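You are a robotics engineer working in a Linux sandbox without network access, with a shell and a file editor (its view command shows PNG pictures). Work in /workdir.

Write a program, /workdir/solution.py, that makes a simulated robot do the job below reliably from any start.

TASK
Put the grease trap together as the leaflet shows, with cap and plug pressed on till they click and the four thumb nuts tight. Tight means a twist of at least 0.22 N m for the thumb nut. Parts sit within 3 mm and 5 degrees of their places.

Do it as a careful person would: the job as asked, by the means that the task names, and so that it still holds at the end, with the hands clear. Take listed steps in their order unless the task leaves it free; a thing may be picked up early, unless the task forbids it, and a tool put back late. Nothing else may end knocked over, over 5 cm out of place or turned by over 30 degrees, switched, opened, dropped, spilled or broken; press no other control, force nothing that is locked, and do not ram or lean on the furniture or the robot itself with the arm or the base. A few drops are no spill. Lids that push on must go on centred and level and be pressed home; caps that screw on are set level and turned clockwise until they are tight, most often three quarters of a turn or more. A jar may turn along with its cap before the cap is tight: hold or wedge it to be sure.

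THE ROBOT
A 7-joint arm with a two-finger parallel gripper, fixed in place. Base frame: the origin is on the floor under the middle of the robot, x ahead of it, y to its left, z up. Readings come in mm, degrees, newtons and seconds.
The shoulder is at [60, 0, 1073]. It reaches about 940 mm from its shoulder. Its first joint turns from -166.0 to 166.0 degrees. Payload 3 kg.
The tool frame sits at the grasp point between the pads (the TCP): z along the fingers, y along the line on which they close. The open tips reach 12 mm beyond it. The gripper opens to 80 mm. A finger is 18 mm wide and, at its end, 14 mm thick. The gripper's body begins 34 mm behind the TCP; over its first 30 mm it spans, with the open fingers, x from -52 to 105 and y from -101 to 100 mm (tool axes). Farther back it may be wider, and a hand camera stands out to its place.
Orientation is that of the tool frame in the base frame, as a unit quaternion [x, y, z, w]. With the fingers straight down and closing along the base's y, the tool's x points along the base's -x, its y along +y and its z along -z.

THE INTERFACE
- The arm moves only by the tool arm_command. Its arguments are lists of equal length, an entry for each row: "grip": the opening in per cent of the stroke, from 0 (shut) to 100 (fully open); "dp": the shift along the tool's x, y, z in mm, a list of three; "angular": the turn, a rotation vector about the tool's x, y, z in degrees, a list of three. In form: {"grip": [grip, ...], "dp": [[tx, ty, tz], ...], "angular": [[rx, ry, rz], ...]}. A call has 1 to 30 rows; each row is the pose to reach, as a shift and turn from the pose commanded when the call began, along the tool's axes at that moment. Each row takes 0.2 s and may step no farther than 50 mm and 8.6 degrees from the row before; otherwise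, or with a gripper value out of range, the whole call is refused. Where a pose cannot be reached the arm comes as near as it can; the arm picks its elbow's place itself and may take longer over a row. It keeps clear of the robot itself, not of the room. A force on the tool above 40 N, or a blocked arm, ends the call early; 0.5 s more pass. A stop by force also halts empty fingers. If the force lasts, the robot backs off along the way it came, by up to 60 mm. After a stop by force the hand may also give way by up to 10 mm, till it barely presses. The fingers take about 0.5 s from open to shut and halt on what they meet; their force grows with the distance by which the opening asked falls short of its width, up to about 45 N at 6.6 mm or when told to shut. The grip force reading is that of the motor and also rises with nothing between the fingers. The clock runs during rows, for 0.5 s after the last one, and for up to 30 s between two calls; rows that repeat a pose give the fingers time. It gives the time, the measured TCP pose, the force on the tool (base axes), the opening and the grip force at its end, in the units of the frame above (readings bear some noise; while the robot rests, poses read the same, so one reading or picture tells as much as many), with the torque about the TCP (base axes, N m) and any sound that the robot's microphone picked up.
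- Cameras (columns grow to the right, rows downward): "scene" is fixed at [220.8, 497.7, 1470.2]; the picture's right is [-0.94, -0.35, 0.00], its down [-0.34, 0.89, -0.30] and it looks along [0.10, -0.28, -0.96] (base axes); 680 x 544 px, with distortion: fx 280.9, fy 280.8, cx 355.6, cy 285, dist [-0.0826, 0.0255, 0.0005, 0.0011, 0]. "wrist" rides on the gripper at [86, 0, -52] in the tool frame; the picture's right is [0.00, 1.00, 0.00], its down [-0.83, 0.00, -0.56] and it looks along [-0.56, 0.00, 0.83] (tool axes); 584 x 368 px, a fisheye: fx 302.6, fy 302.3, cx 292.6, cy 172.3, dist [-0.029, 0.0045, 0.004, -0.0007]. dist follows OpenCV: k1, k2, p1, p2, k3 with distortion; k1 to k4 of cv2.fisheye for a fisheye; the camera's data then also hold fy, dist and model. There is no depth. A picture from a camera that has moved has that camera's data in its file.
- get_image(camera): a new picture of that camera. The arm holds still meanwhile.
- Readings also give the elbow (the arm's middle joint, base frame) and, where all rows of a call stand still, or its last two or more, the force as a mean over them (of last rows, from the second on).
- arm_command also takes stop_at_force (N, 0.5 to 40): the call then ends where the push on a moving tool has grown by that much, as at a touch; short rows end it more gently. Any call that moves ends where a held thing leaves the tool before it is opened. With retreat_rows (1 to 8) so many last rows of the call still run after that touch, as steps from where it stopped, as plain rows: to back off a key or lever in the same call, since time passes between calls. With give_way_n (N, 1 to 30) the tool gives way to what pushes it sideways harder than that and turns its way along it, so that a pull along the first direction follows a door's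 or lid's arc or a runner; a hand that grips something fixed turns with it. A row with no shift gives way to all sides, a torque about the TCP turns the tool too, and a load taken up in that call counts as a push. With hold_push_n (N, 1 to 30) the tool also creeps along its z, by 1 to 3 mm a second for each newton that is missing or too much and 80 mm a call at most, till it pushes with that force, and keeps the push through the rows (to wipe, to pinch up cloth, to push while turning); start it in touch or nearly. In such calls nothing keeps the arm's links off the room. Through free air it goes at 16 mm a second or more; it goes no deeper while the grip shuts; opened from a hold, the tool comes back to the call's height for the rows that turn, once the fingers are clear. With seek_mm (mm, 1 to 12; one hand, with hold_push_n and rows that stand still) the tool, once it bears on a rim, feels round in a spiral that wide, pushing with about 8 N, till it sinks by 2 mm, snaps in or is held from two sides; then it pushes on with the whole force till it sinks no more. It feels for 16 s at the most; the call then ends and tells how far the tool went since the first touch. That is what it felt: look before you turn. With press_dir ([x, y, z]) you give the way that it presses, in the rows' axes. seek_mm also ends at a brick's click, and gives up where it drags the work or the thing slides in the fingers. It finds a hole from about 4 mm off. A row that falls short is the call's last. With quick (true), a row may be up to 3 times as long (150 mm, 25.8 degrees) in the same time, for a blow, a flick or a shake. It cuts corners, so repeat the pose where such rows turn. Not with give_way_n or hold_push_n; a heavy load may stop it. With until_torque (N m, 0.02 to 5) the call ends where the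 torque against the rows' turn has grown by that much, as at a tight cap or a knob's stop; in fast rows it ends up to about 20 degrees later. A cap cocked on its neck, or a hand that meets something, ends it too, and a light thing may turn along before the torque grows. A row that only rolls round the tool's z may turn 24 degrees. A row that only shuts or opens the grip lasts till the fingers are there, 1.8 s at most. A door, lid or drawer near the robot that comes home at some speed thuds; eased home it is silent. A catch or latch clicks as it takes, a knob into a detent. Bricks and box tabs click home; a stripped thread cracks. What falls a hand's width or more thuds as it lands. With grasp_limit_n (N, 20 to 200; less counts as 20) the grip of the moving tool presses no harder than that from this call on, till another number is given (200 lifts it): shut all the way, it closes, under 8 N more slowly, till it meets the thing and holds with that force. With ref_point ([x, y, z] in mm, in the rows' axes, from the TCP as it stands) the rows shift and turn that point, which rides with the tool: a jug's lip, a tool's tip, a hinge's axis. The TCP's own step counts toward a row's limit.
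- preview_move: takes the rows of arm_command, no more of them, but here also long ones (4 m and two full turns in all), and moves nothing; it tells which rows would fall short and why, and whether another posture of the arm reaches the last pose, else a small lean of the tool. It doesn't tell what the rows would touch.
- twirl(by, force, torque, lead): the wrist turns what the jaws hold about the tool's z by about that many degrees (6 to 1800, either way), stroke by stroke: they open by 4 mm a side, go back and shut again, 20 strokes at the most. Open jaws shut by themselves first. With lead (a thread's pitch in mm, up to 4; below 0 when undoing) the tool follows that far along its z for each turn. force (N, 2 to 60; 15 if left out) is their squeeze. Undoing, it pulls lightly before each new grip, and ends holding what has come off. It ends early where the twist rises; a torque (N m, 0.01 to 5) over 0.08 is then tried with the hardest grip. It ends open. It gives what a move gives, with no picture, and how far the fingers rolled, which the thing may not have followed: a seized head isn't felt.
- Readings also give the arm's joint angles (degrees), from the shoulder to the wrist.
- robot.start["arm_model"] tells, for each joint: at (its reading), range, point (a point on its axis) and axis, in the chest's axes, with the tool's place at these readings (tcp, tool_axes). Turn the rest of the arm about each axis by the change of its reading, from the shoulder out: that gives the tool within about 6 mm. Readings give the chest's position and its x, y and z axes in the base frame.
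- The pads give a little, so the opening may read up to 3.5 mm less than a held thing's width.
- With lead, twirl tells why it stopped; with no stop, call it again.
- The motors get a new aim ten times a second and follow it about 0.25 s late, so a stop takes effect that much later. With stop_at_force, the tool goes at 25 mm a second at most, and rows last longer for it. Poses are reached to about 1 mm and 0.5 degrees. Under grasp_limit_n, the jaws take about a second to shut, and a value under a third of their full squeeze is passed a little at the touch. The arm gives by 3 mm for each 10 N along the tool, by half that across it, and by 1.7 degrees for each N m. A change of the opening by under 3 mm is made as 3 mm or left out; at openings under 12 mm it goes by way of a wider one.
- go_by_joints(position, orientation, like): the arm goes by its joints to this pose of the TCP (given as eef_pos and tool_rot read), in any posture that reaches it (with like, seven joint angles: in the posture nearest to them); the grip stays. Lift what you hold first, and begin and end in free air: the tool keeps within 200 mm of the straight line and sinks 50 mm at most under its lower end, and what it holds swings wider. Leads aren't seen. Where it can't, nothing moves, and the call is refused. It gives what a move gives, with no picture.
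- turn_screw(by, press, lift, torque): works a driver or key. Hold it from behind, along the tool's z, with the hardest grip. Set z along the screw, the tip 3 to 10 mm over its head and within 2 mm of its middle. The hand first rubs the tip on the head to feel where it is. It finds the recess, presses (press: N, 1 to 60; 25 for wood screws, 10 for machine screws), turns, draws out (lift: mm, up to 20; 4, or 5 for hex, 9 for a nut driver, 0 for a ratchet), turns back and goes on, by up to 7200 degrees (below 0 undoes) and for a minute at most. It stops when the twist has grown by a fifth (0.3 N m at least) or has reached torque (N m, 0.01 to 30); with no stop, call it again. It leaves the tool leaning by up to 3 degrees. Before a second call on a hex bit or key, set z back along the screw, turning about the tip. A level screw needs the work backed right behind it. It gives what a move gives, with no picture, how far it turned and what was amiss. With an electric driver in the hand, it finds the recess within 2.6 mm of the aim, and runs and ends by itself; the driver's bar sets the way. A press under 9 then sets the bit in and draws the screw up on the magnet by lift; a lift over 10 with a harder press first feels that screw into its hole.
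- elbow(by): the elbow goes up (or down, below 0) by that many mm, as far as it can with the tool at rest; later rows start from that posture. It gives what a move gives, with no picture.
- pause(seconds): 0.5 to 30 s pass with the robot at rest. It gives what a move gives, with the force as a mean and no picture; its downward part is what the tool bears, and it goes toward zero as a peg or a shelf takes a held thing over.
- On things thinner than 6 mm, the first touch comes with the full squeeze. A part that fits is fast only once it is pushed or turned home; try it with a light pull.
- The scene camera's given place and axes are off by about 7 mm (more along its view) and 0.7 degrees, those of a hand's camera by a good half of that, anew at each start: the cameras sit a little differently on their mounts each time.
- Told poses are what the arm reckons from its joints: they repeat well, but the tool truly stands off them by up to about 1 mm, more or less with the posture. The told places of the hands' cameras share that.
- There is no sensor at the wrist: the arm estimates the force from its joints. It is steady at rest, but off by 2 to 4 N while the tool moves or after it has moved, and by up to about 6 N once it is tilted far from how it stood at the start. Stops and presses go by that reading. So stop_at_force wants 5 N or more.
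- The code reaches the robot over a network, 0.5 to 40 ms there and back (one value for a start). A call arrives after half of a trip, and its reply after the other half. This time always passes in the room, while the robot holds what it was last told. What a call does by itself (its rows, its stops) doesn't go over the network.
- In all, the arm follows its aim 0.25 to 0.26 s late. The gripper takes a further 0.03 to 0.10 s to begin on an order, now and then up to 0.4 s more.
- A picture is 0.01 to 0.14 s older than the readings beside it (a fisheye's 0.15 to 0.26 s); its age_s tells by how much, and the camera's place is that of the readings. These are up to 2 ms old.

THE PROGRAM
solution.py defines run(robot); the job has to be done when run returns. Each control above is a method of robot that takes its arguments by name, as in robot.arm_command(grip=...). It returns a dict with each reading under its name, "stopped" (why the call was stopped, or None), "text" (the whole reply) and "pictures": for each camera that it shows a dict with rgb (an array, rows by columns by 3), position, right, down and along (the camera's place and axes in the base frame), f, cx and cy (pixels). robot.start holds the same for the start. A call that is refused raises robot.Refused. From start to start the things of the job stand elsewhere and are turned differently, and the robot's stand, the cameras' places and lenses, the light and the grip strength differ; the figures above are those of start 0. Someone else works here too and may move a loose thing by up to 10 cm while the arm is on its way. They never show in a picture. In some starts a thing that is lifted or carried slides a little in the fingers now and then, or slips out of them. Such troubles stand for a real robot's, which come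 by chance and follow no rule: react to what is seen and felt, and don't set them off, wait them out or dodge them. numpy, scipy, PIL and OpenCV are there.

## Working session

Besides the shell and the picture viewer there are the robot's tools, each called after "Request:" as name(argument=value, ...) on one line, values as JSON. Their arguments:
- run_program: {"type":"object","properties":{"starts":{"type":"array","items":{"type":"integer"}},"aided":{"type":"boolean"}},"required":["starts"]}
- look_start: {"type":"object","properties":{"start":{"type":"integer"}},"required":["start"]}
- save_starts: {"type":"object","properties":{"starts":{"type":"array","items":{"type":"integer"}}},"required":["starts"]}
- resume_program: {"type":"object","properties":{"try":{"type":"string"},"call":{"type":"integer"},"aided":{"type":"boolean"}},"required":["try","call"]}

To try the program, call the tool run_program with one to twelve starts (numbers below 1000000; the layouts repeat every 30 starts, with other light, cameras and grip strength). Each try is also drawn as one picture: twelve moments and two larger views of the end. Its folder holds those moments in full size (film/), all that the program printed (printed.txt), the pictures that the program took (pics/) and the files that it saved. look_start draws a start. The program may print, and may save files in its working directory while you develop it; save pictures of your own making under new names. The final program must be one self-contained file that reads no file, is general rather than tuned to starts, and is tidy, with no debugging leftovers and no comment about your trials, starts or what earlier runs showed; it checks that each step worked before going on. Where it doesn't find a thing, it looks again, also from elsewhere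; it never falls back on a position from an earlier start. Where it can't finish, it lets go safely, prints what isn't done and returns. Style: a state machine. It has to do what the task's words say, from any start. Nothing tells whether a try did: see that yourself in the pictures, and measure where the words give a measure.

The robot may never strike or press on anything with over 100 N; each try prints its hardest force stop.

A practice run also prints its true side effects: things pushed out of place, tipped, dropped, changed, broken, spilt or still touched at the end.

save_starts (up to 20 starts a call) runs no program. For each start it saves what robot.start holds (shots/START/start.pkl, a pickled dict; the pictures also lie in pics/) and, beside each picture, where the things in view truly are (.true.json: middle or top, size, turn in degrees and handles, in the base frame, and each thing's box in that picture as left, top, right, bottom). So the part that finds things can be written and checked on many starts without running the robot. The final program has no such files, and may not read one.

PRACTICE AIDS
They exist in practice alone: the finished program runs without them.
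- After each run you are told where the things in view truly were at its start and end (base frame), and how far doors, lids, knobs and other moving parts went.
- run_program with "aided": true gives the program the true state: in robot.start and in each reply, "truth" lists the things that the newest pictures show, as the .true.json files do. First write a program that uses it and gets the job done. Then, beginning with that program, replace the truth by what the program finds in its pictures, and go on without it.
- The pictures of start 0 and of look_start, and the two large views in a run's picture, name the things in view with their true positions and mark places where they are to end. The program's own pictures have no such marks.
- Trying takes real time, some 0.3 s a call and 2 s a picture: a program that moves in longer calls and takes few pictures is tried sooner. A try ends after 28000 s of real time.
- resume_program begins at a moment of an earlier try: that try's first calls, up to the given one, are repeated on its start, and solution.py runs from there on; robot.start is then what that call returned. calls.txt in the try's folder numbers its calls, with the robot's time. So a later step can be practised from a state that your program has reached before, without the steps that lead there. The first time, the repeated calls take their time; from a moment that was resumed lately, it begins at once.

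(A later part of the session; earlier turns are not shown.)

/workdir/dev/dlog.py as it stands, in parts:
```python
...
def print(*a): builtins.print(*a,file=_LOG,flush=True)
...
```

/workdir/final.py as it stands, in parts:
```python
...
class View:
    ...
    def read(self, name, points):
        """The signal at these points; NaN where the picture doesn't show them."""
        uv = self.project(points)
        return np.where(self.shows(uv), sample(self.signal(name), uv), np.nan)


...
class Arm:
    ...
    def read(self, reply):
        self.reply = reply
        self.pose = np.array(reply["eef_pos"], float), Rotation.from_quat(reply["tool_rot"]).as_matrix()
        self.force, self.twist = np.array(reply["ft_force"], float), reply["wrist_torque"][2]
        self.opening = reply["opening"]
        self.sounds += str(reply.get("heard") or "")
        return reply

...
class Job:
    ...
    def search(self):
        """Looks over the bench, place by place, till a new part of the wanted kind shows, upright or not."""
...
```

```bash
cd /workdir && cat src/c_find.py
```

```text
# ---------------------------------------------------------------- what the things look like
# Each thing has its frame in the middle of its foot, x along its length. The trap's and the lid's x point to OUT.

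RIM_X, RIM_Y, RIM_Z = 134.6, 79.65, 152.5
FLOOR_Z, LEDGE_Z, STUD_Z = 8.0, 66.0, 176.0
SOCKET = np.array([99.2, 0.0, 38.0])
STUDS = [(x, y) for x in (-80.0, 80.0) for y in (-98.0, 98.0)]
LID_Z, LID_TOP, PLUG_X = 152.0, 5.0, -88.0
LID_X, LID_Y, ON_LID = 139.1, 111.1, TABLE + LID_Z + LID_TOP


def rim_edges(eye):
    return frame_edges((0, 0, RIM_Z), RIM_X, RIM_Y, "light", "ridge", margin=6.0)


def empty_trap_edges(eye):
    crossing = SOCKET + (eye - SOCKET) * (RIM_Z - SOCKET[2]) / (eye[2] - SOCKET[2])
    if abs(crossing[0]) > RIM_X - 20 or abs(crossing[1]) > RIM_Y - 20:
        return rim_edges(eye)
    outer = arc_edge(SOCKET, 22.9, "blue", middle=bearing(SOCKET - eye), span=170, count=20)
    inner = arc_edge(SOCKET, 18.6, "blue", middle=bearing(eye - SOCKET), span=150, count=16, hole=True)
    return rim_edges(eye) + [outer, inner]


def lid_edges(eye):
    edges = frame_edges((0, 0, LID_TOP), LID_X, LID_Y, "light", "jumps", margin=14.0, spacing=7.0)
    edges += [arc_edge((x * 127.1, y * 99.1, LID_TOP), 12.0, "light", "jumps", middle=bearing((x, y)), span=90, count=4)
              for x in (-1, 1) for y in (-1, 1)]
    edges += frame_edges((-118.2, -45, LID_TOP), 15.0, 9.2, "red", margin=1.0, spacing=3.0)
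    edges += frame_edges((112.0, -45, LID_TOP), 18.0, 9.2, "blue", margin=1.0, spacing=3.0)
    return edges


def bare_lid_edges(eye):
    holes = [arc_edge((x, y, LID_TOP), 4.5, "dark", count=10) for x, y in STUDS]
    return lid_edges(eye) + holes + [arc_edge((PLUG_X, 0, LID_TOP), 12.4, "dark", count=14)]


def plate_edges(eye, colour):
    edges = block_edges(eye, (-77.2, -2.1, 22.0), (77.2, 2.1, 139.0), colour, spacing=6.0)
    if abs(eye[1]) < 8 and abs(eye[0]) > 79:
        end = np.sign(eye[0])
        edges += [line_edge((77.2 * end, -1, 0), (77.2 * end, 1, 0), (end, 0, -1), colour, weight=3.0),
                  line_edge((77 * end, -1, 139), (77 * end, 1, 139), (end, 0, 1), colour, "jumps", 2.0)]
    return edges


def basket_edges(eye):
    return (frame_edges((0, 0, 51.0), 73.0, 35.4, "light", "ridge", 0.5, margin=4.0)
            + block_edges(eye, (-24.4, -5.6, 54.2), (24.4, 5.6, 77.4), "red", spacing=2.5))


def pipe_edges(eye):
    edges = turned_edges(eye, [Drum(0.0, 118.0, 18.0, "light")], "jumps")
    for z, way in ((0.0, -1), (118.0, 1)):
        if way * unit(eye - UP * z)[2] > 0.5:
            edges += [arc_edge(UP * z, 18.0, "light", middle=bearing(eye), span=180, count=14),
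                      arc_edge(UP * z, 14.45, "light", count=28, hole=True)]
    return edges


def washer_edges(eye):
    return (turned_edges(eye, [Drum(0.0, 9.0, 13.1, "light")], "jumps")
            + [arc_edge((0, 0, 9), 4.4, "light", count=12, hole=True),
               arc_edge((0, 0, 9), 12.8, "light", middle=bearing(eye), span=130, count=10)])


def standing_washer_edges(eye):
    """A washer on its edge, x downwards: the top of its rim is brighter than its faces and the bench."""
    arcs = [arc_edge(UP * z, 12.8, "light", middle=180, span=110, count=14) for z in (0, 9)]
    return washer_edges(eye)[:-2] + [Edge(arc.points, arc.along, UP * way, "light") for arc, way in zip(arcs, (-1, 1))]


def hub_edges(eye):
    """The foot of the brass hub under a nut's knob, which shows against any background from a low angle."""
    return [arc_edge((0, 0, 0), 8.2, "yellow", middle=bearing(eye), span=130, count=18)]


# ---------------------------------------------------------------- spotting things in a picture


def from_above(view, name, z, fineness=190):
    """The signal on a level, as seen from straight above: the picture, its points, and their spacing."""
    height = view.eye[2] - z
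    step = max(1.0, height / fineness)
    middle = view.eye + unit(at_height(view.axes[:, 2], 0.0)) * 0.6 * height
    line = np.arange(-1.25 * height, 1.25 * height, step)
    points = np.stack(np.broadcast_arrays(middle[0] + line[None], middle[1] + line[:, None], z), -1)
    return view.read(name, points).astype(np.float32), points, step


def peaks(score, least, spacing, count):
    tops = np.argwhere((score >= cv2.dilate(score, np.ones((spacing, spacing)))) & (score > least))
    return sorted(map(tuple, tops), key=lambda at: -score[at])[:count]


def spot_rings(view, z, signal, rings):
    """Places on a level that look like these rings, given as (outer radius, value), with the likeness."""
    image, points, step = from_above(view, signal, z)
    shown = np.isfinite(image).astype(np.float32)
    image = {"light": np.log(np.abs(image) + 12), "black": image / 80}.get(signal, image)
    image = np.nan_to_num(image - np.nanmean(image))
    half = int(rings[-1][0] / step)
    radius = np.hypot(*np.mgrid[-half:half + 1, -half:half + 1]) * step
    window = (radius <= rings[-1][0]).astype(np.float32)
    window /= window.sum()
    pattern = np.select([radius <= outer for outer, _ in rings], [value for _, value in rings]).astype(np.float32)
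    share = cv2.filter2D(shown, -1, window)

    def mean(picture, kernel=1.0):
        return cv2.filter2D(picture, -1, kernel * window) / np.maximum(share, 0.1)

    level, model = mean(image), mean(shown, pattern)
    spread = np.abs(mean(image ** 2) - level ** 2) + 0.05 ** 2
    spread *= np.abs(mean(shown, pattern ** 2) - model ** 2) + 1e-4
    score = (mean(image, pattern) - level * model) / np.sqrt(spread) * np.clip(5 * share - 3.3, 0, 1)
    return [(standing(*points[at][:2]), float(score[at])) for at in peaks(score, 0.42, half | 1, 14)]


def patches(view, colour, z):
    """The outlines of the patches of a colour, laid on a level."""
    mask = ((view.signal("is " + colour) > 0.5) & (view.clear > 0)).astype(np.uint8)
    outlines = [c[:, 0] for c in cv2.findContours(mask, cv2.RETR_EXTERNAL, cv2.CHAIN_APPROX_NONE)[0] if len(c) > 12]
    return [view.on_level(c, z)[:, :2].astype(np.float32) for c in outlines if view.rays(c)[:, 2].max() < -0.25]


def sides(outline, tolerance):
    corner = cv2.approxPolyDP(cv2.convexHull(outline), tolerance, True)[:, 0].astype(float)
    return sorted(zip(corner, np.roll(corner, 1, 0)), key=lambda side: -apart(*side))


def spot_plate(view, z, colour):
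    guesses = []
    for outline in patches(view, colour, z + 139):
        for a, b in [side for side in sides(outline, 3.5) if 125 < apart(*side) < 300][:4]:
            for end, way in ((a, unit(b - a)), (b, unit(a - b))):
                guesses.append((standing(*(end + 77 * way), bearing(way)), 1.0))
    return guesses


def spot_basket(view, z):
    return [(standing(*cv2.minAreaRect(outline)[0], bearing(a - b)), 1.0) for outline in patches(view, "red", z + 67)
            if 350 < cv2.contourArea(outline) < 3200 for a, b in sides(outline, 2.0)[:3]]


def spot_lid(view, z):
    red, blue = ([np.array(cv2.minAreaRect(outline)[0]) for outline in patches(view, colour, z + LID_TOP)
                  if 200 < cv2.contourArea(cv2.convexHull(outline)) < 1100] for colour in ("red", "blue"))
    return [(standing(*((a + b) / 2 + yawed(bearing(b - a))[:2, :2] @ [3.1, 45.0]), bearing(b - a)), 1.0)
            for a in red for b in blue if abs(apart(a, b) - 230) < 14]


def best_turned(image, points, step, yaws, rate, count):
    """Rates a picture in each of these turns; the best places, each with its turn."""
    size, found = len(image), []
    for yaw in yaws:
        turning = cv2.getRotationMatrix2D((size / 2, size / 2), yaw, 1.0)
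        _, best, _, at = cv2.minMaxLoc(rate(cv2.warpAffine(image, turning, (size, size))))
        column, row = cv2.invertAffineTransform(turning) @ [*at, 1.0]
        found.append((best, standing(*(points[0, 0, :2] + step * np.array([column, row])), yaw)))
    return [(pose, 1.0) for _, pose in sorted(found, key=lambda f: -f[0])[:count]]


def both_sides(image, distance, axis):
    return np.roll(image, distance, axis) * np.roll(image, -distance, axis)


def spot_rim(view, z):
    """The rectangles of the rim's size that have the most thin bright line along their sides."""
    image, points, step = from_above(view, "light", z + RIM_Z, 110)
    shown = cv2.erode(np.isfinite(image).astype(np.uint8), np.ones((7, 7)))
    line = np.clip(cv2.morphologyEx(np.nan_to_num(image), cv2.MORPH_TOPHAT, np.ones((4, 4))) / 14, 0, 1)
    line = np.where(shown, cv2.dilate(line, np.ones((2, 2))), 0.25).astype(np.float32)
    long, short = round(RIM_X / step), round(RIM_Y / step)

    def rate(turned):
        rows, columns = cv2.blur(turned, (2 * long, 1)), cv2.blur(turned, (1, 2 * short))
        return both_sides(rows, short, 0) * both_sides(columns, long, 1)

    return best_turned(line, points, step, np.arange(0.0, 180.0, 1.5), rate, 4)


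def spot_lying_pipe(view, z):
    """The bars of the pipe's size that have the clearest edges all round."""
    image, points, step = from_above(view, "light", z + 18, 150)
    long, short = round(59 / step), round(18.5 / step)

    def rate(turned):
        across, along = (np.clip(np.abs(np.nan_to_num(np.gradient(turned, axis=k))) / 5, 0, 1) for k in (0, 1))
        rows = cv2.dilate(cv2.blur(across * (1 - along), (2 * long, 1)), np.ones((3, 1)))
        columns = cv2.dilate(cv2.blur(along, (1, short)), np.ones((1, 7)))
        return both_sides(rows, short, 0) * np.sqrt(both_sides(columns, long, 1))

    return best_turned(image, points, step, np.arange(0.0, 180.0, 3.0), rate, 8)


# ---------------------------------------------------------------- the kinds of thing


def ring(radius, heights, centre=(0.0, 0.0)):
    angle = np.linspace(0, 2 * np.pi, int(radius) + 3, endpoint=False)
    return np.array([[centre[0] + radius * np.cos(a), centre[1] + radius * np.sin(a), z]
                     for a in angle for z in heights])


def fence(half_x, half_y, heights, centre=(0.0, 0.0)):
    flat = np.vstack([edge.points for edge in frame_edges((*centre, 0), half_x, half_y, "", margin=-2.0, spacing=7.0)])
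    return np.vstack([flat + UP * z for z in heights])


@dataclass(eq=False)
class Kind:
    name: str
    edges: object            # its outline, as seen from a place
    spot: object             # guesses of its pose in a picture
    body: np.ndarray         # points on its surface
    period: float            # the turn after which it is the same again; 0 if it is round
    width: float = 0.0       # between the jaws
    hold: float = 0.0        # the TCP's height over its foot
    floor: float = 2.0       # the height over its foot that the finger tips must stay above
    leeway: float = 0.0      # how far along its length it may be taken off its middle
    foot: float = TABLE      # the height at which it waits
    count: int = 1
    lobes: int = 0
    tilts: tuple = ()        # how it can lie when it has fallen over
    spot_fallen: object = None    # guesses of its pose then
    waist: float = 0.0       # the place on its axis at which it is taken then

    def __post_init__(self):
        self.extent = np.array([at_height(self.body.min(0), 0.0), self.body.max(0)])
        self.size, self.height = np.hypot(*self.extent[1, :2]), self.extent[1, 2]

    def outline(self, pose):
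        return standing_washer_edges if self is WASHER and tilt(pose) > 45 else self.edges


def by_rings(height, signal, *rings):
    return lambda view, z: spot_rings(view, z + height, signal, rings)


def plate(name, colour):
    return Kind(name, lambda eye: plate_edges(eye, colour), lambda view, z: spot_plate(view, z, colour),
                fence(77, 2, np.linspace(7, 139, 12)), 180, 4.0, 131.0, leeway=45.0, foot=TABLE + 8)


def knob(name, stem, head, likeness, width, hold, floor, count=1):
    """A lobed head on a short stem."""
    spot = by_rings(18, likeness, (head.radius, 1), (head.radius + 9, 0))
    return Kind(name, lambda eye: turned_edges(eye, (head, stem)), spot,
                np.vstack([ring(width / 2, (head.low, head.top)), ring(stem.radius, [0.0])]), 0, width, hold, floor,
                count=count, lobes=head.lobes, tilts=(54, 90, 180), spot_fallen=spot, waist=(head.low + head.top) / 2)


STUD_POINTS = np.vstack([ring(4, (158, 167, STUD_Z), stud) for stud in STUDS])
TRAP = Kind("trap", rim_edges, spot_rim, np.vstack(
    [fence(RIM_X + 1.5, RIM_Y + 1.5, np.linspace(8, 152, 13)), STUD_POINTS]
    + [fence(16, 14, (152,), stud) for stud in STUDS]
    + [fence(14, 27, np.linspace(72, 132, 6), (x, 0)) for x in (-150, 150)]), 180)
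SCREEN, WEIR, SCUM = plate("screen plate", "green"), plate("weir plate", "yellow"), plate("scum plate", "blue")
PLATES = SCREEN, WEIR, SCUM
RACK = fence(86, 22, (0, 20))    # the share of the plates' stand that is round one plate
BASKET = Kind("basket", basket_edges, spot_basket,
              np.vstack([fence(74, 37, (15, 27, 39, 51)), fence(24, 6, (66, 78))]), 180, 12.0, 77.0, 56.0, 10.0)
PIPE = Kind("dip pipe", pipe_edges, by_rings(118, "light", (14.4, 0), (18, 1), (22, 0)),
            ring(18, np.linspace(0, 118, 11)), 0, 36.0, 120.0, tilts=(90,), spot_fallen=spot_lying_pipe, waist=100.0)
CAP = knob("cap", Drum(0, 10, 14, "blue"), Drum(10, 25.5, 19.8, "blue", 12, 1.0), "is blue", 40.0, 29.0, 11.4)
PLUG = knob("plug", Drum(0, 7.5, 12, "orange"), Drum(7.5, 23.5, 18.8, "orange", 10, 1.2), "is orange", 38.0, 26.0, 9.5)
LID = Kind("lid", bare_lid_edges, spot_lid,
           np.vstack([fence(LID_X, LID_Y, (LID_TOP,)), fence(39, 8, (20, 33))]), 360, 16.0, 23.0, 7.0, 12.0)
WASHER = Kind("washer", washer_edges, by_rings(9, "light", (4.4, 0.4), (13, 1), (19, 0)), ring(13, (0, 9)),
              0, 26.0, 13.7, 1.7, count=4, tilts=(90,), spot_fallen=by_rings(20, "light", (9, 1), (19, 0)), waist=4.5)
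NUT = knob("thumb nut", Drum(0, 13.6, 8.2, "yellow"), Drum(13.6, 26, 17, "black", 6, 3.4), "black", 36.0, 23.0, 2.0, 4)
PRESSED = PIPE, CAP, PLUG
FALLEN = 25.0                # the tilt beyond which a part counts as lying
PARTS = [SCREEN, WEIR, SCUM, BASKET, PIPE, CAP, LID, PLUG, WASHER, NUT]


def best_of(fits):
    return max(fits, key=lambda fit: fit.support)


def middle_of(kind, pose):
    return carry(pose, UP * kind.height / 2)


def fit_part(kind, views, guess, shift, rise=0.0, lean=0.0, reaches=(7, 4, 2.5)):
    """The fit near a guess; lobes are tried in two turns."""
    spin = 10.0 if kind.lobes else (shift / 2 if kind.period else 0.0)
    return best_of(Fit(views, kind.outline(guess), spun(guess, angle), (shift, shift, rise, lean, lean, spin), reaches)
                   for angle in ((0, 180 / kind.lobes) if kind.lobes else (0,)))


def fit_fallen(kind, views, middle, heading, z):
    """The best fit among the ways in which a part can lie on a level, about this middle."""
    fits, half_lobe = [], 180 / kind.lobes if kind.lobes else 0.0
    for angle in kind.tilts:
        for way in [0] if kind is PIPE else (0, half_lobe) if angle == 180 else range(0, 360, 45):
            axes = yawed(heading + way) @ turn([0, angle, 0]) @ yawed(half_lobe)
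            guess = at_height(middle - axes[:, 2] * kind.height / 2, z - (kind.body @ axes[2]).min()), axes
            fits.append(Fit(views, kind.outline(guess), guess, (5, 5, 0, 0, 0, 15), (8, 4, 2.5), axes=np.eye(3)))
    return best_of(fits)


def fit_askew(kind, views, guess):
    """The best fit of a plate, the basket or the lid that leans on something, its top about where the guess has it."""
    top = UP * kind.height
    guesses = [compose(guess, (top - turn([lean, 0, 0]) @ top, turn([lean, 0, 0])))
               for lean in (range(-24, 25, 12) if kind in PLATES else [0])]
    return best_of(fit_part(kind, views, guess, 8.0, 10.0, 8.0, (12, 8, 4, 2.5)) for guess in guesses)


def askew_fits(kind, view, views, z):
    """Such fits wherever one of the pictures has a likeness of the part, on a level or propped up over it."""
    fits = [fit_askew(kind, views, (at_height(place, z + rise), axes))
            for rise in ([0] if kind in PLATES else [0, 20]) for (place, axes), _ in kind.spot(view, z + rise)]
    return [fit for fit in fits if tilt(fit.pose) < FALLEN]


def seat_fits(kind, views, seat, rises):
    """Fits of a part that stands so far over its seat or beside it, or leans out of it."""
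    guesses, fits = [shifted(seat, UP * rise) for rise in rises], []
    for foot, axes in [] if kind.period else list(guesses):
        for top in [top for (top, _), _ in kind.spot(views[0], foot[2]) if 4 < apart(top, foot) < 70]:
            guesses.append((at_height(top, foot[2]), axes))
            guesses += [(foot, turn(np.degrees(np.cross(UP, top - foot)) / kind.height) @ axes)] * (kind is PIPE)
    for view in views if kind.period else []:
        fits += [fit for fit in askew_fits(kind, view, views, seat[0][2]) if apart(fit.pose[0], seat[0]) < 150]
    return fits + [fit_part(kind, views, guess, 6.0, 6.0, 5.0) for guess in guesses]


def sightings(kind, view, z, slack=0.0, fallen=False):
    """Things of a kind that a picture shows on a level, give or take the slack: (pose, score), the best first."""
    fits = [(fit_part(kind, [view], (at_height(place, z), axes), 6.0, slack, slack / 8), likeness)
            for (place, axes), likeness in kind.spot(view, z) if apart(place, SHOULDER) < 1000]
    upright = [fit.pose[0] for fit, _ in fits if fit.support > 0.7]
    for (place, axes), likeness in kind.spot_fallen(view, z) if fallen and kind.tilts else []:
        if likeness > 0.55 and apart(place, SHOULDER) < 1000 and all(apart(place, other) > 15 for other in upright):
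            fits.append((fit_fallen(kind, [view], place, bearing(axes[:, 0]), z), min(0.9 * likeness, 0.8)))
    if fallen and kind.period and not upright:
        fits += [(fit, 0.8) for fit in askew_fits(kind, view, [view], z)]
    scored = [(fit.pose, fit.support * likeness * min(1.0, fit.shown / 0.7)) for fit, likeness in fits]
    kept, spacing = [], 60 if kind.period else 20
    for pose, score in sorted(scored, key=lambda sighting: -sighting[1]):
        if score > 0.3 and all(apart(middle_of(kind, pose), middle_of(kind, other)) > spacing for other, _ in kept):
            kept.append((pose, score))
    return kept
```

```bash
cd /workdir && cat dev/dlog.py; cat dev/ev.sh; cat dev/mk.sh
```

```text
# ---- development logging
import pickle,time,sys as _sys,traceback,builtins
np.set_printoptions(precision=1,suppress=True,linewidth=200)
_LOG=open('log.txt','w')
def print(*a): builtins.print(*a,file=_LOG,flush=True)
_KN=('time_s','eef_pos','tool_rot','ft_force','wrist_torque','opening','grasp_force','joint angles','elbow','chest position','chest axes','mean force','stops so far',"joints allow a turn about the tool's z of")
_G=dict(n=0,calls=0,state='',job=None)
_TEST={}
_read=Arm.read
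def _read2(self,o):
    r=_read(self,o); _G['calls']+=1
    ex=[l[:150] for l in o['text'].split('\n') if l.split(':')[0] not in _KN and 'as much as was asked' not in l and not l.startswith('truth')]
    if ex: print('      >>',o['time_s'],self.pose[0],np.array(o['ft_force']),'open',o['opening'],ex)
    return r
Arm.read=_read2
def _look(self):
    o=self.robot.get_image(camera='wrist'); pic=o['pictures']['wrist']; a=self.arm; _G['n']+=1; _G['calls']+=1
    name=f"v{_G['n']:03d}_{_G['state']}"; P=dict(pic); P['rgb']=cv2.imencode('.png',pic['rgb'])[1]
    pickle.dump(dict(pic=P,p=a.pose[0],quat=a.reply['tool_rot'],opening=a.opening,truth=o.get('truth'),mount=self.mount,trap=self.bench.trap,held=self.held,kind=self.kind.name if self.steps else None,seat=self.step.seat if self.steps else None,
        things=[(t.kind.name,t.pose,t.belief) for t in self.bench.things],vacant=[(t.kind.name,t.pose,t.belief) for t in self.bench.vacant],done=len(self.bench.done),astray=[k.name for k in self.bench.astray]),open(name+'.pkl','wb'))
    print('    look',name,a.pose[0],'spin %.0f'%to_polar(a.pose)[3],'err',a.pose[0]-a.aim[0],'q3',a.reply['joint angles'][2])
    if o.get('truth') and self.held:
        T=[t for t in o['truth'] if self.kind.name.split()[-1] in t['name'] and np.linalg.norm(np.array(t['centre'])-a.pose[0])<100]
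        for t in T: print('      truth held',carry(inverse(compose(a.pose,self.held)),t['centre']),t['tilt'],t['name'])
    if o.get('truth') and self.steps and (self.kind in self.bench.astray or _G['state']=='gather') and not _G['state'] in ('search','bring'):
        for t in o['truth']:
            if ('washer' if _G['state']=='gather' else self.kind.name.split()[-1]) in t['name']: print('      truth',t['name'],t['centre'],'tilt',t['tilt'],'local',carry(inverse(self.bench.trap),t['centre']))
    return View(pic,a.pose[0],a.opening,self.mount)
Job.look=_look
_fit=Fit.__init__
def _fit2(self,*a,**k):
    _fit(self,*a,**k); f=_sys._getframe(1); who=f.f_code.co_name
    if who in ('track_trap','measure_held','calibrate','inspect'): print('      fit',who,self.change[:6],'sup %.2f shown %.2f'%(self.support,self.shown),*([self.change[6:].round(2).tolist()] if self.mount is not None else []))
    elif who=='support_in': print('      view sup %.2f'%self.support)
Fit.__init__=_fit2
def _wrapfit(fn):
    def g(*a,**k):
        r=fn(*a,**k); who=_sys._getframe(1).f_code.co_name
        if who not in ('sightings','<genexpr>'): print('     ',fn.__name__,who,r.pose[0],'tilt %.0f'%tilt(r.pose),r.change[:6],'sup %.2f shown %.2f'%(r.support,r.shown))
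        return r
    return g
fit_part=_wrapfit(fit_part); fit_fallen=_wrapfit(fit_fallen)
_note=Bench.note
def _note2(self,view):
    old={id(t):t.belief for t in self.things}; _note(self,view)
    print('      noted',*[f'{t.kind.name.split()[0][:4]}({t.pose[0][0]:.0f},{t.pose[0][1]:.0f}{"F"*t.fallen}{"L"*int(t.level>850)}){t.belief:.2f}' for t in self.things if t.belief!=old.get(id(t)) and max(t.belief,old.get(id(t),0))>.15])
Bench.note=_note2
_swing=Thread.swing
def _swing2(self,angle,step,**o):
    r=_swing(self,angle,step,**o); a=self.arm
    print(f'      load {self.load():.2f} turned {self.turned:.0f} step {step:.0f} t {a.reply["time_s"]} F',np.array(a.reply['ft_force']),'open',a.opening,'d',compose(a.pose,self.held)[0]-self.foot,'da %.1f'%wrap(bearing(compose(a.pose,self.held)[1][:,0])-self.angle)); return r
Thread.swing=_swing2
_grip=Arm.grip
def _grip2(self,gap):
    _grip(self,gap)
    if _G['state']=='settle' and not gap: print('      feel',self.opening,'F',self.force,'head %.1f'%bearing(self.pose[1][:,1]),'aim %.1f'%bearing(self.aim[1][:,1]))
Arm.grip=_grip2
_SUM=[]
class _Rob:
    """practice only: lets go of a carried part at a random row, to try the recoveries"""
    def __init__(s,robot,job): s.r,s.job,s.fuse,s.left=robot,job,None,list(_TEST.get('drops',())); s.rng=np.random.default_rng(int(robot.start['pictures']['wrist']['rgb'].astype(int).sum())+_TEST.get('seed',0))
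    def __getattr__(s,k): return getattr(s.r,k)
    def arm_command(s,**k):
        j=s.job; a=j.arm
        if j.steps and j.held and j.kind.name in s.left and _G['state'] in ('take','bring') and not j.step.tows and not k.get('stop_at_force') and not a.gap:
            if s.fuse is None: s.fuse=int(s.rng.integers(3,21))
            n=len(k['dp'])
            if s.fuse<n or _G['state']=='bring':
                i=max(min(s.fuse,n-2),0); s.fuse=None; s.left.remove(j.kind.name); _SUM.append('FORCED:'+j.kind.name)
                m=min(i+4,n); g=100*(j.kind.width+8)/STROKE
                o=s.r.arm_command(grip=[0.0]*i+[g]*(m-i),dp=k['dp'][:m],angular=k['angular'][:m])
                a.read(o); a.aim=a.pose
                a.read(s.r.arm_command(grip=[0.0],dp=[[0,0,0]],angular=[[0,0,0]]))
                raise Slipped
            s.fuse-=n
        return s.r.arm_command(**k)
def _trim(self):
    if _TEST.get('only') and self.steps and not _G.get('trimmed'):
        _G['trimmed']=1; names=list(_TEST['only']); keep=[]
        for st in self.steps:
            if st.kind.name in names: names.remove(st.kind.name); keep.append(st)
        self.steps=keep
    if _TEST.get('only'): self.steps=[st for st in self.steps if not st.thread]
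def _run(self):
    state=self.survey; t0=time.time()
    if _TEST: self.arm.robot=_Rob(self.robot,self)
    while state:
        try:
            _trim(self)
            if _G.get('trimmed') and not self.steps: state=self.finish
            _G['state']=n=state.__name__; a=self.arm
            extra=''
            if n=='approach': g=self.grasp; extra=f"at {g.thing.pose[0]} tilt {tilt(g.thing.pose):.0f} pitch {g.pitch} roll {g.roll} off {g.offset:.0f} slant {g.slant} swerve {g.swerve} aside {g.aside} spin {to_polar(g.pose())[3]:.0f} room {g.room(g.way_out(),self.bench.obstacles(g.thing)):.0f}"
            if n in ('bring','set_down'): extra=f"held {self.held[0]} open {a.opening} F {np.array(a.reply['ft_force'])}"
            if n in ('release','screw','draw_out'): extra=f"over {self.over_seat():.1f} F {np.array(a.reply['ft_force'])} xy {carry(inverse(self.step.target(self.bench.trap)),compose(a.pose,self.held)[0])[:2]}"
            if n=='check': extra=f'sounds {a.sounds}'
            if n=='lost': extra=f'at {a.pose[0]} local {carry(inverse(self.bench.trap),a.pose[0])}'
            if n in ('set_down','lost','draw_out','back_off','search','retake','step_back','tow','leave') or n=='unscrew' or n=='tighten' and self.tries['turn it',self.step]>1: _SUM.append(n+':'+self.kind.name.split()[0])
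            print(f"[{a.reply['time_s']:.0f}s c{_G['calls']} {time.time()-t0:.0f}r] {n} {self.kind.name if self.steps else ''} {extra}")
            state=self.advance(state)
        except Exception as trouble:
            if not isinstance(trouble,Stuck): print(traceback.format_exc())
            self.give_up(trouble); state=None; _SUM.append('STUCK:'+repr(trouble))
            if len(self.steps)>1 and self.kind is not LID and sum('STUCK' in x for x in _SUM)<(6 if _TEST else 3):
                if self.step.tows or self.step.thread: self.steps.pop(0)
                else:
                    for _ in range(2 if self.kind is PIPE else 1): self.bench.done.append(self.steps.pop(0))
                self.held=self.yaws=None; self.arm.least_opening=0; state=self.tighten if self.step.thread else self.find
    builtins.print('SUMMARY',round(time.time()-t0),'r',self.arm.reply['time_s'],'s',' '.join(_SUM),'left',len(self.steps))
    print('SUMMARY',round(time.time()-t0),'r',self.arm.reply['time_s'],'s',' '.join(_SUM),'left',len(self.steps))
Job.run=_run
_attempt=Job.attempt
def _attempt2(self,what,limit):
    if _TEST.get('quick'): limit={'search for it':1,'find it':9}.get(what,limit)
    return _attempt(self,what,limit)
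Job.attempt=_attempt2
#!/bin/sh
# usage: ev.sh run from to : compact log between two call numbers
f=runs/$1/log.txt; [ -f $f ] || f=runs/$1/printed.txt
awk -v a=$2 -v b=$3 '/^\[[0-9]+s c/{split($2,x,"c");c=x[2]+0} c>=a&&c<=b' $f | grep -v "^      load " | cut -c1-${4:-210}
cd /workdir; cat src/[a-f]*.py > final.py; cat final.py dev/dlog.py > solution.py; python3 -c "import ast;ast.parse(open('solution.py').read())"; python3 -m pyflakes final.py 2>/dev/null
```

```bash
cd /workdir && cat src/b_view.py
```

```text
# ---------------------------------------------------------------- the hand's camera

CAMERA_PLACE = np.array([86.0, 0.0, -52.0])
HUES = {"red": (0, 13), "orange": (22, 11), "yellow": (48, 13), "green": (138, 38), "blue": (219, 22)}


def sample(image, uv):
    flat = np.ascontiguousarray(uv.reshape(-1, uv.shape[-2], 2), np.float32)
    return cv2.remap(image, flat, None, cv2.INTER_CUBIC, borderMode=cv2.BORDER_REPLICATE).reshape(uv.shape[:-1])


def corners(low, high):
    return np.array([[x, y, z] for x in (low[0], high[0]) for y in (low[1], high[1]) for z in (low[2], high[2])], float)


def balanced(rgb):
    """The picture without its colour cast: most of what it shows is grey. Burnt-out channels follow the others."""
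    lit = rgb[(rgb.max(2) > 30) & (rgb.max(2) < 235)]
    even = lit / np.median(lit / lit.mean(1, keepdims=True), axis=0)
    grey = lit[np.ptp(even, axis=1) < 0.22 * even.max(1)].mean(0)
    even = rgb * (grey.mean() / grey)
    return np.where(rgb > 245, np.maximum(even, np.median(even, axis=2, keepdims=True)), even)


class View:
    """A picture of the hand's camera. The mount is that camera's error: a shift and a turn in its own axes."""

    def __init__(self, picture, tool_position, opening, mount):
        self.focal = np.array([picture["f"], picture["fy"]])
        self.centre = np.array([picture["cx"], picture["cy"]])
        self.lens = np.array(picture["dist"], float)
        told = Rotation.from_matrix(np.column_stack([picture["right"], picture["down"], picture["along"]])).as_matrix()
        nominal = Rotation.from_matrix([[0, -0.8271, -0.5621], [1, 0, 0], [0, -0.5621, 0.8271]]).as_matrix()
        self.tool = np.array(tool_position, float), told @ nominal.T
        self.told = carry(self.tool, CAMERA_PLACE), told
        self.remount(mount)
        rgb = picture["rgb"].astype(np.float32)
        self.rgb = cv2.GaussianBlur(balanced(rgb), (0, 0), 0.7)
        self.signals = {}
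        self.clear = np.zeros(rgb.shape[:2], np.uint8)
        self.clear[3:-34, 3:-3] = 1
        self.clear[cv2.dilate((cv2.blur(rgb.max(2), (5, 5)) < 1.5).astype(np.uint8), np.ones((15, 15))) > 0] = 0
        for side in (-1, 1):
            y = side * (opening / 2 + np.array([-1.5, 15.0, 30.0]))
            self.hide(carry(self.tool, np.vstack([corners((-10, y[0], -12), (10, y[1], 13)),
                                                  corners((-12, y[0], -36), (12, y[2], -22))])))

    def remount(self, mount):
        self.eye, self.axes = compose(self.told, (mount[:3], turn(mount[3:])))

    def hide(self, points):
        """Leaves out the part of the picture that a body with these corners covers."""
        spread = (points[:, None] + points[None]).reshape(-1, 3) / 2
        cv2.fillConvexPoly(self.clear, cv2.convexHull(np.round(self.project(spread)).astype(np.int32)), 0)

    def project(self, points):
        p = (np.asarray(points, float) - self.eye) @ self.axes
        off = np.hypot(p[..., 0], p[..., 1]) + 1e-9
        angle = np.minimum(np.arctan2(off, p[..., 2]), 1.6)
        bent = angle * np.polyval([*self.lens[::-1], 1.0], angle ** 2)
        return p[..., :2] * (bent / off)[..., None] * self.focal + self.centre

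    def rays(self, uv):
        p = (np.asarray(uv, float) - self.centre) / self.focal
        bent = np.linalg.norm(p, axis=-1) + 1e-9
        angle = bent
        for _ in range(6):
            angle = bent / np.polyval([*self.lens[::-1], 1.0], angle ** 2)
        return np.concatenate([p * (np.sin(angle) / bent)[..., None], np.cos(angle)[..., None]], -1) @ self.axes.T

    def on_level(self, uv, z):
        ray = self.rays(uv)
        return self.eye + ray * ((z - self.eye[2]) / np.minimum(ray[..., 2], -1e-3))[..., None]

    def shows(self, uv):
        u, v = np.round(uv[..., 0]).astype(int), np.round(uv[..., 1]).astype(int)
        rows, columns = self.clear.shape
        return self.clear[np.clip(v, 0, rows - 1), np.clip(u, 0, columns - 1)] > 0

    def signal(self, name):
        """'light' and 'dark' are brightness, 'black' is the nuts' bluish dark, a colour is its strength,
        and 'is ' with a colour goes from 0 to 1."""
        if name not in self.signals:
            if name in ("light", "dark"):
                image = self.rgb.mean(2) * (1 if name == "light" else -1)
            elif name == "black":
                bluish = np.clip(cv2.GaussianBlur(self.rgb[..., 2] - self.rgb[..., 0], (0, 0), 0.8), -8, 8)
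                image = -80 * np.log(np.maximum(self.rgb.mean(2) - 2.5 * bluish, 0) + 10)
            else:
                hue, strength = cv2.split(cv2.cvtColor(self.rgb, cv2.COLOR_RGB2HSV))[0], np.ptp(self.rgb, axis=2)
                middle, width = HUES[name.split()[-1]]
                near = np.clip(1.5 * (1.4 - np.abs(wrap(hue - middle)) / width), 0, 1)
                pure = np.clip((strength / (self.rgb.max(2) + 15) - 0.22) / 0.16, 0, 1)
                image = near * (pure if name.startswith("is ") else strength)
            self.signals[name] = image.astype(np.float32)
        return self.signals[name]

    def read(self, name, points):
        """The signal at these points; NaN where the picture doesn't show them."""
        uv = self.project(points)
        return np.where(self.shows(uv), sample(self.signal(name), uv), np.nan)


# ---------------------------------------------------------------- fitting outlines to pictures


class Edge:
    """Points on an edge of a model, with its direction and the way that leads out of the body.

    The kind says what the signal does there: 'falls' outwards, 'jumps' either way, or has a 'ridge' 3 mm wide.
    """

    def __init__(self, points, along, outward, signal, kind="falls", weight=1.0):
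        self.points = np.asarray(points, float).reshape(-1, 3)
        self.along = np.broadcast_to(along, self.points.shape)
        self.outward = np.broadcast_to(outward, self.points.shape)
        self.signal, self.kind, self.weight = signal, kind, weight


def line_edge(a, b, outward, signal, kind="falls", weight=1.0, spacing=5.0):
    a, b = np.array(a, float), np.array(b, float)
    count = max(3, int(np.linalg.norm(b - a) / spacing))
    share = (np.arange(count)[:, None] + 0.5) / count
    return Edge(a + (b - a) * share, unit(b - a), outward, signal, kind, weight)


def frame_edges(centre, half_x, half_y, signal, kind="falls", weight=1.0, margin=2.0, spacing=5.0):
    """The four sides of a level rectangle."""
    edges = []
    for out, run in (([half_x, 0, 0], [0, half_y - margin, 0]), ([0, half_y, 0], [half_x - margin, 0, 0])):
        for side in (-1, 1):
            middle = np.add(centre, np.multiply(out, side))
            edges.append(line_edge(middle - run, middle + run, unit(out) * side, signal, kind, weight, spacing))
    return edges


def arc_edge(centre, radius, signal, kind="falls", weight=1.0, middle=0.0, span=360.0, count=36, hole=False):
    angle = np.radians(middle + span * ((np.arange(count) + 0.5) / count - 0.5))
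    out = np.column_stack([np.cos(angle), np.sin(angle), 0 * angle])
    return Edge(np.add(centre, out * radius), np.cross(UP, out), -out if hole else out, signal, kind, weight)


def block_edges(eye, low, high, signal, weight=1.0, spacing=4.0):
    """The outline of a block as it is seen from the eye, less its foot."""
    faces = [(axis, side) for axis in range(3) for side in (0, 1)]
    bounds = np.array([low, high], float)
    seen = {(axis, side): (eye[axis] - bounds[side, axis]) * (2 * side - 1) > 0 for axis, side in faces}
    edges = []
    for first in faces:
        for second in faces:
            if first[0] != second[0] and seen[first] and not seen[second] and (2, 0) not in (first, second):
                ends = bounds.copy()
                outward = np.zeros(3)
                for axis, side in (first, second):
                    ends[:, axis] = bounds[side, axis]
                    outward[axis] = 2 * side - 1
                inset = 0.08 * (ends[1] - ends[0])
                edges.append(line_edge(ends[0] + inset, ends[1] - inset, outward, signal, "falls", weight, spacing))
    return edges


@dataclass
class Drum:
    """A stretch of a turned part: its heights, its radius, the signal that shows it, and its lobes."""
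    low: float
    top: float
    radius: float
    signal: str
    lobes: int = 0
    depth: float = 0.0

    def size(self, angle):
        return self.radius - self.depth * (1 - np.cos(self.lobes * angle)) / 2

    def contains(self, points):
        x, y, z = np.moveaxis(points, -1, 0)
        return (z > self.low) & (z < self.top) & (np.hypot(x, y) < self.size(np.arctan2(y, x)))

    def outline(self, eye):
        """Points where its surface turns away from the eye, with the edge's direction and the way out."""
        angle = np.linspace(0, 2 * np.pi, 8 * self.lobes or 2 * int(self.radius), endpoint=False)[:, None] + 0.05
        out = np.hstack([np.cos(angle), np.sin(angle), 0 * angle])
        slope = self.depth * self.lobes * np.sin(self.lobes * angle) / 2
        along = unit(np.cross(UP, out) * self.size(angle) - out * slope)
        rim, normal = out * self.size(angle), np.cross(along, UP)
        facing = ((eye - rim) * normal).sum(1)
        parts = [np.stack([rim + UP * z, along, normal + UP * way])[:, (facing > 0) != ((eye[2] - z) * way > 0)]
                 for z, way in ((self.low, -1), (self.top, 1))]
        neighbours = np.array([np.roll(facing, 1), np.roll(facing, -1)])
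        flanks = ((neighbours * facing < 0) & (np.abs(facing) <= np.abs(neighbours))).any(0)
        heights = np.linspace(self.low + 2, self.top - 2, min(int((self.top - self.low) / 3.5), 11))
        parts += [np.stack([rim + UP * z, 0 * rim + UP, normal])[:, flanks] for z in heights]
        return np.concatenate(parts, axis=1)


def turned_edges(eye, drums, kind="falls"):
    """The outline of a turned part from any side, less what the part itself hides."""
    edges = []
    for drum in drums:
        points, along, outward = drum.outline(eye)
        ray = unit(points - eye)
        depths = np.arange(-36.0, 36.0, 2.0)
        beside = points + 0.6 * unit(outward - ray * (outward * ray).sum(1)[:, None])
        probes = beside[:, None] + ray[:, None] * depths[:, None]
        hidden = [other.contains(probes) & ((depths < 0) | (other.signal == drum.signal)) for other in drums]
        free = ~np.any(hidden, axis=(0, 2))
        edges += [Edge(points[free], along[free], outward[free], drum.signal, kind)] if free.any() else []
    return edges


def trace(view, pose, edge, reach):
    """Looks across an edge by so many pixels: where it was seen, the normal there, and how clearly."""
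    points = carry(pose, edge.points)
    uv = view.project(points)
    along = unit(view.project(points + 0.5 * edge.along @ pose[1].T) - uv + 1e-9)
    normal = along[:, ::-1] * [1, -1]
    outward = ((view.project(points + 0.5 * edge.outward @ pose[1].T) - uv) * normal).sum(1) * 2
    normal *= np.where(outward < 0, -1, 1)[:, None]
    offsets = np.arange(-reach, reach + 0.01, 0.25 if reach < 5 else 0.5)
    image = view.signal(edge.signal)

    def profile(shift):
        return sample(image, uv[:, None] + normal[:, None] * (offsets + shift)[..., None])

    if edge.kind == "ridge":
        side = np.clip(2.0 * np.abs(outward), 2.0, 7.0)[:, None]
        inside, outside = profile(-side), profile(side)
        top = (profile(-0.2 * side) + profile(0.2 * side)) / 2
        response = np.minimum(top - inside, top - outside) + 0.1 * (top - inside)
    else:
        response = profile(-1.0) - profile(1.0)
        response = np.abs(response) if edge.kind == "jumps" else response
    best = (response * (1 - 0.4 * (offsets / reach) ** 2)).argmax(1).clip(1, len(offsets) - 2)
    rows = np.arange(len(uv))
    for _ in range(2):
        best = (best + np.argmax([response[rows, best + k] for k in (-1, 0, 1)], axis=0) - 1).clip(1, len(offsets) - 2)
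    before, peak, after = (response[rows, best + k] for k in (-1, 0, 1))
    bend = np.minimum(before - 2 * peak + after, -1e-6)
    offset = offsets[best] + np.clip(0.5 * (before - after) / bend, -1, 1) * (offsets[1] - offsets[0])
    found = uv + normal * offset[:, None]
    shown = view.shows(uv) & view.shows(uv + 3 * normal) & view.shows(uv - 3 * normal)
    clarity = np.clip((peak - 2.0) / 8.0, 0, 1) * (peak >= np.maximum(before, after)) * shown
    return found, normal, clarity, shown


class Fit:
    """Moves a model until its edges lie on those of the pictures.

    model(eye) gives the edges that show from a place; freedom gives, for shifts along the axes (the model's, unless
    others are given) and turns about them, how far off the guess may be (0 holds it). With a mount, the camera's
    error is found as well.
    """

    def __init__(self, views, model, guess, freedom, reaches=(8, 5, 3, 2), mount=None, axes=None):
        self.views, self.model, self.guess, self.mount = views, model, guess, mount
        self.axes = guess[1] if axes is None else axes
        spread = np.array([*freedom, *([0] * 6 if mount is None else [3, 3, 6, 0.5, 0.5, 0.5])], float)
        self.free = np.flatnonzero(spread)
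        self.spread = spread[self.free]
        self.change = np.zeros(12)
        self.pose = self.apply(self.change)
        for reach in reaches:
            self.match(reach)
            self.solve(max(0.5, reach / 4))
        self.match(2.5)
        close = np.abs(self.misses(self.change)) < 1.2
        self.shown = float(self.visible.mean())
        self.support = float((self.clarity * close).sum() / max((self.weights * self.visible).sum(), 1e-6))

    def apply(self, change):
        if self.mount is not None:
            for view in self.views:
                view.remount(self.mount + change[6:])
        return self.guess[0] + self.axes @ change[:3], turn(self.axes @ change[3:6]) @ self.guess[1]

    def match(self, reach):
        self.matches, columns = [], []
        for view in self.views:
            edges = self.model(carry(inverse(self.pose), view.eye))
            traces = [trace(view, self.pose, edge, reach) for edge in edges]
            found, normal, clarity, shown = (np.concatenate(part) for part in zip(*traces))
            weights = np.concatenate([np.full(len(edge.points), edge.weight) for edge in edges])
            self.matches.append((view, np.vstack([edge.points for edge in edges]), found, normal))
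            columns.append((clarity * weights, weights, shown))
        self.clarity, self.weights, self.visible = (np.concatenate(part) for part in zip(*columns))

    def misses(self, change):
        pose = self.apply(change)
        return np.concatenate([((view.project(carry(pose, points)) - found) * normal).sum(1)
                               for view, points, found, normal in self.matches])

    def solve(self, scale):
        miss = self.misses(self.change)
        slopes = np.column_stack([(self.misses(self.change + 0.01 * np.eye(12)[k]) - miss) * 100 for k in self.free])
        step = np.zeros(len(self.free))
        for width in (3 * scale, 2 * scale, scale, scale, scale):
            weight = self.clarity / (1 + ((miss + slopes @ step) / width) ** 2) ** 2
            step = -np.linalg.solve((slopes.T * weight) @ slopes + np.diag(self.spread ** -2.0),
                                    (slopes.T * weight) @ miss + self.change[self.free] / self.spread ** 2)
        self.change[self.free] += step
        self.pose = self.apply(self.change)

    def support_in(self, view):
        return Fit([view], self.model, self.pose, [0.01] * 6, ()).support
```

```bash
cd /workdir && sh dev/ev.sh 051_start162 40 125 170 | grep -v noted | tail -75
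```

```text
[133s c59 197r] approach weir plate at [825.8 280.  748. ] tilt 0 pitch 0 roll 0 off -30 slant 0 swerve 0 aside False spin -62 room 7
    look v019_approach [802.1 299.2 929.4] spin -62 err [-0.6  0.   0.4] q3 -5.2
      fit_part approach [825.5 279.7 748. ] tilt 0 [-0.  -0.4  0.   0.   0.  -0. ] sup 0.91 shown 1.00
      view sup 0.77
[149s c62 206r] take weir plate 
[160s c66 215r] bring weir plate held [-30.    0.  130.9] open 4.0 F [ 0.2 -1.8  1.7]
    look v020_bring [ 497.5  429.4 1066.3] spin -4 err [-0.3  0.2  0.4] q3 11.0
      truth held [ 0.5 -0.2 69.5] 0 weir plate
      fit measure_held [ 1.2 -0.2  0.3 -0.1 -0.1  0.3] sup 1.00 shown 0.35
      fit track_trap [-0.1 -0.1  0.   0.   0.  -0.1] sup 0.85 shown 0.93
[165s c69 221r] insert weir plate 
[179s c72 237r] release weir plate over 0.1 F [-0.5 -3.2  8.9] xy [ 1.1 -0.7]
[182s c75 240r] check weir plate sounds 
    look v021_check [ 498.8  427.7 1009.6] spin -0 err [-0.2  0.  -0.4] q3 12.1
      fit track_trap [0.2 0.  0.  0.  0.  0. ] sup 0.80 shown 0.89
      fit_part shows_seated [520.4 448.2 749.3] tilt 0 [-0.4  0.   1.3  0.   0.   0. ] sup 0.55 shown 1.00
[184s c77 241r] go_on scum plate 
[184s c77 241r] find scum plate 
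    look v022_find [ 779.1  282.6 1040. ] spin 0 err [-0.2  0.5  0. ] q3 0.5
    look v023_find [ 800.2  222.3 1040.5] spin 95 err [0.1 0.3 0.5] q3 12.5
      fit_part confirm [850.  309.4 748. ] tilt 0 [ 0.4 -0.   0.   0.   0.   0. ] sup 1.00 shown 1.00
[191s c81 252r] approach scum plate at [850.  309.4 748. ] tilt 0 pitch -12 roll -6 off 15 slant 0 swerve 0 aside False spin 117 room 12
    look v024_approach [837.3 319.4 929.7] spin 117 err [-0.1  0.8  0.7] q3 11.3
      fit_part approach [850.1 309.2 748. ] tilt 0 [ 0.2 -0.1  0.   0.   0.   0.1] sup 0.95 shown 0.94
      view sup 0.84
[203s c84 259r] take scum plate 
[216s c88 271r] bring scum plate held [-12.6   0.  131.5] open 4.0 F [-0.4 -2.4  0.2]
    look v025_bring [ 565.5  418.7 1065.8] spin 1 err [ 0.  -0.1 -0.4] q3 6.8
      truth held [-4.3 -0.2 68.4] 4 scum plate
      fit measure_held [-1.   2.2 -0.2  1.  -0.1  0.4] sup 0.90 shown 0.36
      fit track_trap [ 0.1 -0.5  0.   0.   0.   0.1] sup 0.88 shown 0.89
[222s c91 278r] insert scum plate 
      >> 239.5 [560.3 417.9 972.4] [-0.6 -2.1  1.8] open 4.0 ['the tool went since the first touch: [-4.2, 0.5, -45.3]', 'stopped in row 5: it sank and bears again, or is
[244s c98 308r] draw_out scum plate over 92.0 F [-2.6 -4.6  1.8] xy [5.5 1.8]
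    look v026_draw_out [ 467.   404.  1076.9] spin -0 err [ 0.3  0.5 -0.3] q3 10.8
      truth held [-26.7  -1.6  48.2] 53 scum plate
      fit track_trap [-0. -0.  0.  0.  0. -0.] sup 0.84 shown 0.88
[249s c101 314r] bring scum plate held [-13.6  -2.2 131.5] open 4.0 F [-2.  -1.7 -0.4]
    look v027_bring [ 564.7  418.2 1066.3] spin 0 err [ 0.9  0.6 -0.2] q3 8.5
      truth held [-26.5  -1.8  47.2] 42 scum plate
      fit measure_held [ 0.  -0.9 -0.1  0.7 -0.   0.1] sup 0.28 shown 0.36
      fit measure_held [ 0.  -0.7 -0.1  1.  -0.   0.3] sup 0.38 shown 0.33
      fit measure_held [-0.  -0.2 -0.5  0.3  0.4 -3.2] sup 0.61 shown 0.38
      fit measure_held [-0.  -0.6 -0.1  0.9 -0.   0. ] sup 0.36 shown 0.19
      fit measure_held [ 0.   0.5  0.   1.   0.  -0.4] sup 0.17 shown 0.38
      fit measure_held [ 0.1 -1.3 -0.   0.3 -0.1  0.4] sup 0.23 shown 0.37
      fit measure_held [-0.  -0.2 -0.   0.3  0.2 -3.7] sup 0.56 shown 0.38
      fit measure_held [-0.  -0.3 -0.4  0.4  0.1 -0.5] sup 0.48 shown 0.42
      fit measure_held [-0.  -1.7  0.   0.1  0.2 -0.5] sup 0.46 shown 0.22
      fit measure_held [-0.  -0.3 -0.1  0.5  0.  -0.4] sup 0.31 shown 0.44
      fit track_trap [0.2 0.3 0.  0.  0.  0.2] sup 0.89 shown 0.89
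[252s c104 318r] insert scum plate 
      >> 276.7 [557.6 408.4 964.5] [-2.2 -3.3  1.4] open 4.0 ['the tool went since the first touch: [-6.7, -9.5, -10.2]', 'stopped in row 5: it sank and bears again, or i
[280s c111 353r] lost scum plate at [557.9 409.2 964.1] local [ 60.3   3.3 224.1]
    look v028_lost [ 504.7  364.8 1079.3] spin 0 err [ 0.9  0.  -0.7] q3 9.8
      truth screen plate [487.0, 488.0, 818.0] tilt 0 local [-45.6   0.5  78. ]
      truth weir plate [521.0, 449.0, 818.0] tilt 0 local [ 6.1  1.1 78. ]
      truth scum plate [573.0, 425.0, 844.0] tilt 72 local [ 58.1  25.1 104. ]
[283s c115 361r] check scum plate sounds 
    look v029_check [ 531.4  390.4 1009.9] spin -0 err [ 0.8  0.6 -0.1] q3 9.9
      truth screen plate [487.0, 488.0, 818.0] tilt 0 local [-45.6   0.5  78. ]
      truth weir plate [521.0, 449.0, 818.0] tilt 0 local [ 6.1  1.1 78. ]
      truth scum plate [573.0, 425.0, 844.0] tilt 72 local [ 58.1  25.1 104. ]
      fit track_trap [ 0.7  0.5  0.   0.   0.  -0.2] sup 0.65 shown 0.89
      fit_part shows_seated [555.5 407.6 748.9] tilt 0 [ 0.1 -1.5  0.9  0.   0.  -0.6] sup 0.47 shown 1.00
[287s c117 364r] go_on basket 
[287s c117 364r] find basket 
    look v030_find [ 688.1  199.3 1039.5] spin -0 err [ 1.   0.2 -0.5] q3 0.3
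    look v031_find [ 776.   153.7 1039.9] spin 96 err [ 1.   0.1 -0.1] q3 11.7
      fit_part confirm [753.9 220.3 740. ] tilt 0 [-0.2  0.2  0.   0.   0.   0.2] sup 0.71 shown 1.00
[294s c121 371r] approach basket at [753.9 220.3 740. ] tilt 0 pitch -4 roll 0 off 0 slant 0 swerve 0 aside False spin -68 room 12
    look v032_approach [754.1 220.9 866.5] spin -68 err [ 0.2  0.6 -0.5] q3 -10.1
      fit_part approach [753.9 221.  740. ] tilt 0 [ 0.6 -0.5  0.   0.   0.  -0. ] sup 0.78 shown 0.91
      view sup 0.78
[309s c124 380r] take basket 
```

```bash
cd /workdir && python3 - <<'E'
import glob,re,collections
n=0;ev=[]
for f in sorted(glob.glob('runs/*/log.txt')):
    L=open(f).read().split('\n')
    for i,l in enumerate(L):
        if re.search(r'\] insert \w+ plate',l):
            n+=1; j=i+1; body=[]
            while j<len(L) and not L[j].startswith('['): body.append(L[j]); j+=1
            seek=[b for b in body if 'first touch' in b]
            th=[x for x in L[max(0,i-14):i] if 'truth held' in x][-1:]
            if seek or 'release' not in L[j]:
                ev.append((f.split('/')[1],l.split()[4],th[0].strip()[11:36] if th else '',re.search(r'touch: (\[.*?\])',seek[0]).group(1) if seek else '',L[j].split('] ')[1][:40] if j<len(L) and '] ' in L[j] else ''))
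print(n,len(ev))
for e in ev: print(*e)
E
```

```text
Traceback (most recent call last):
  File "<stdin>", line 11, in <module>
IndexError: list index out of range
```

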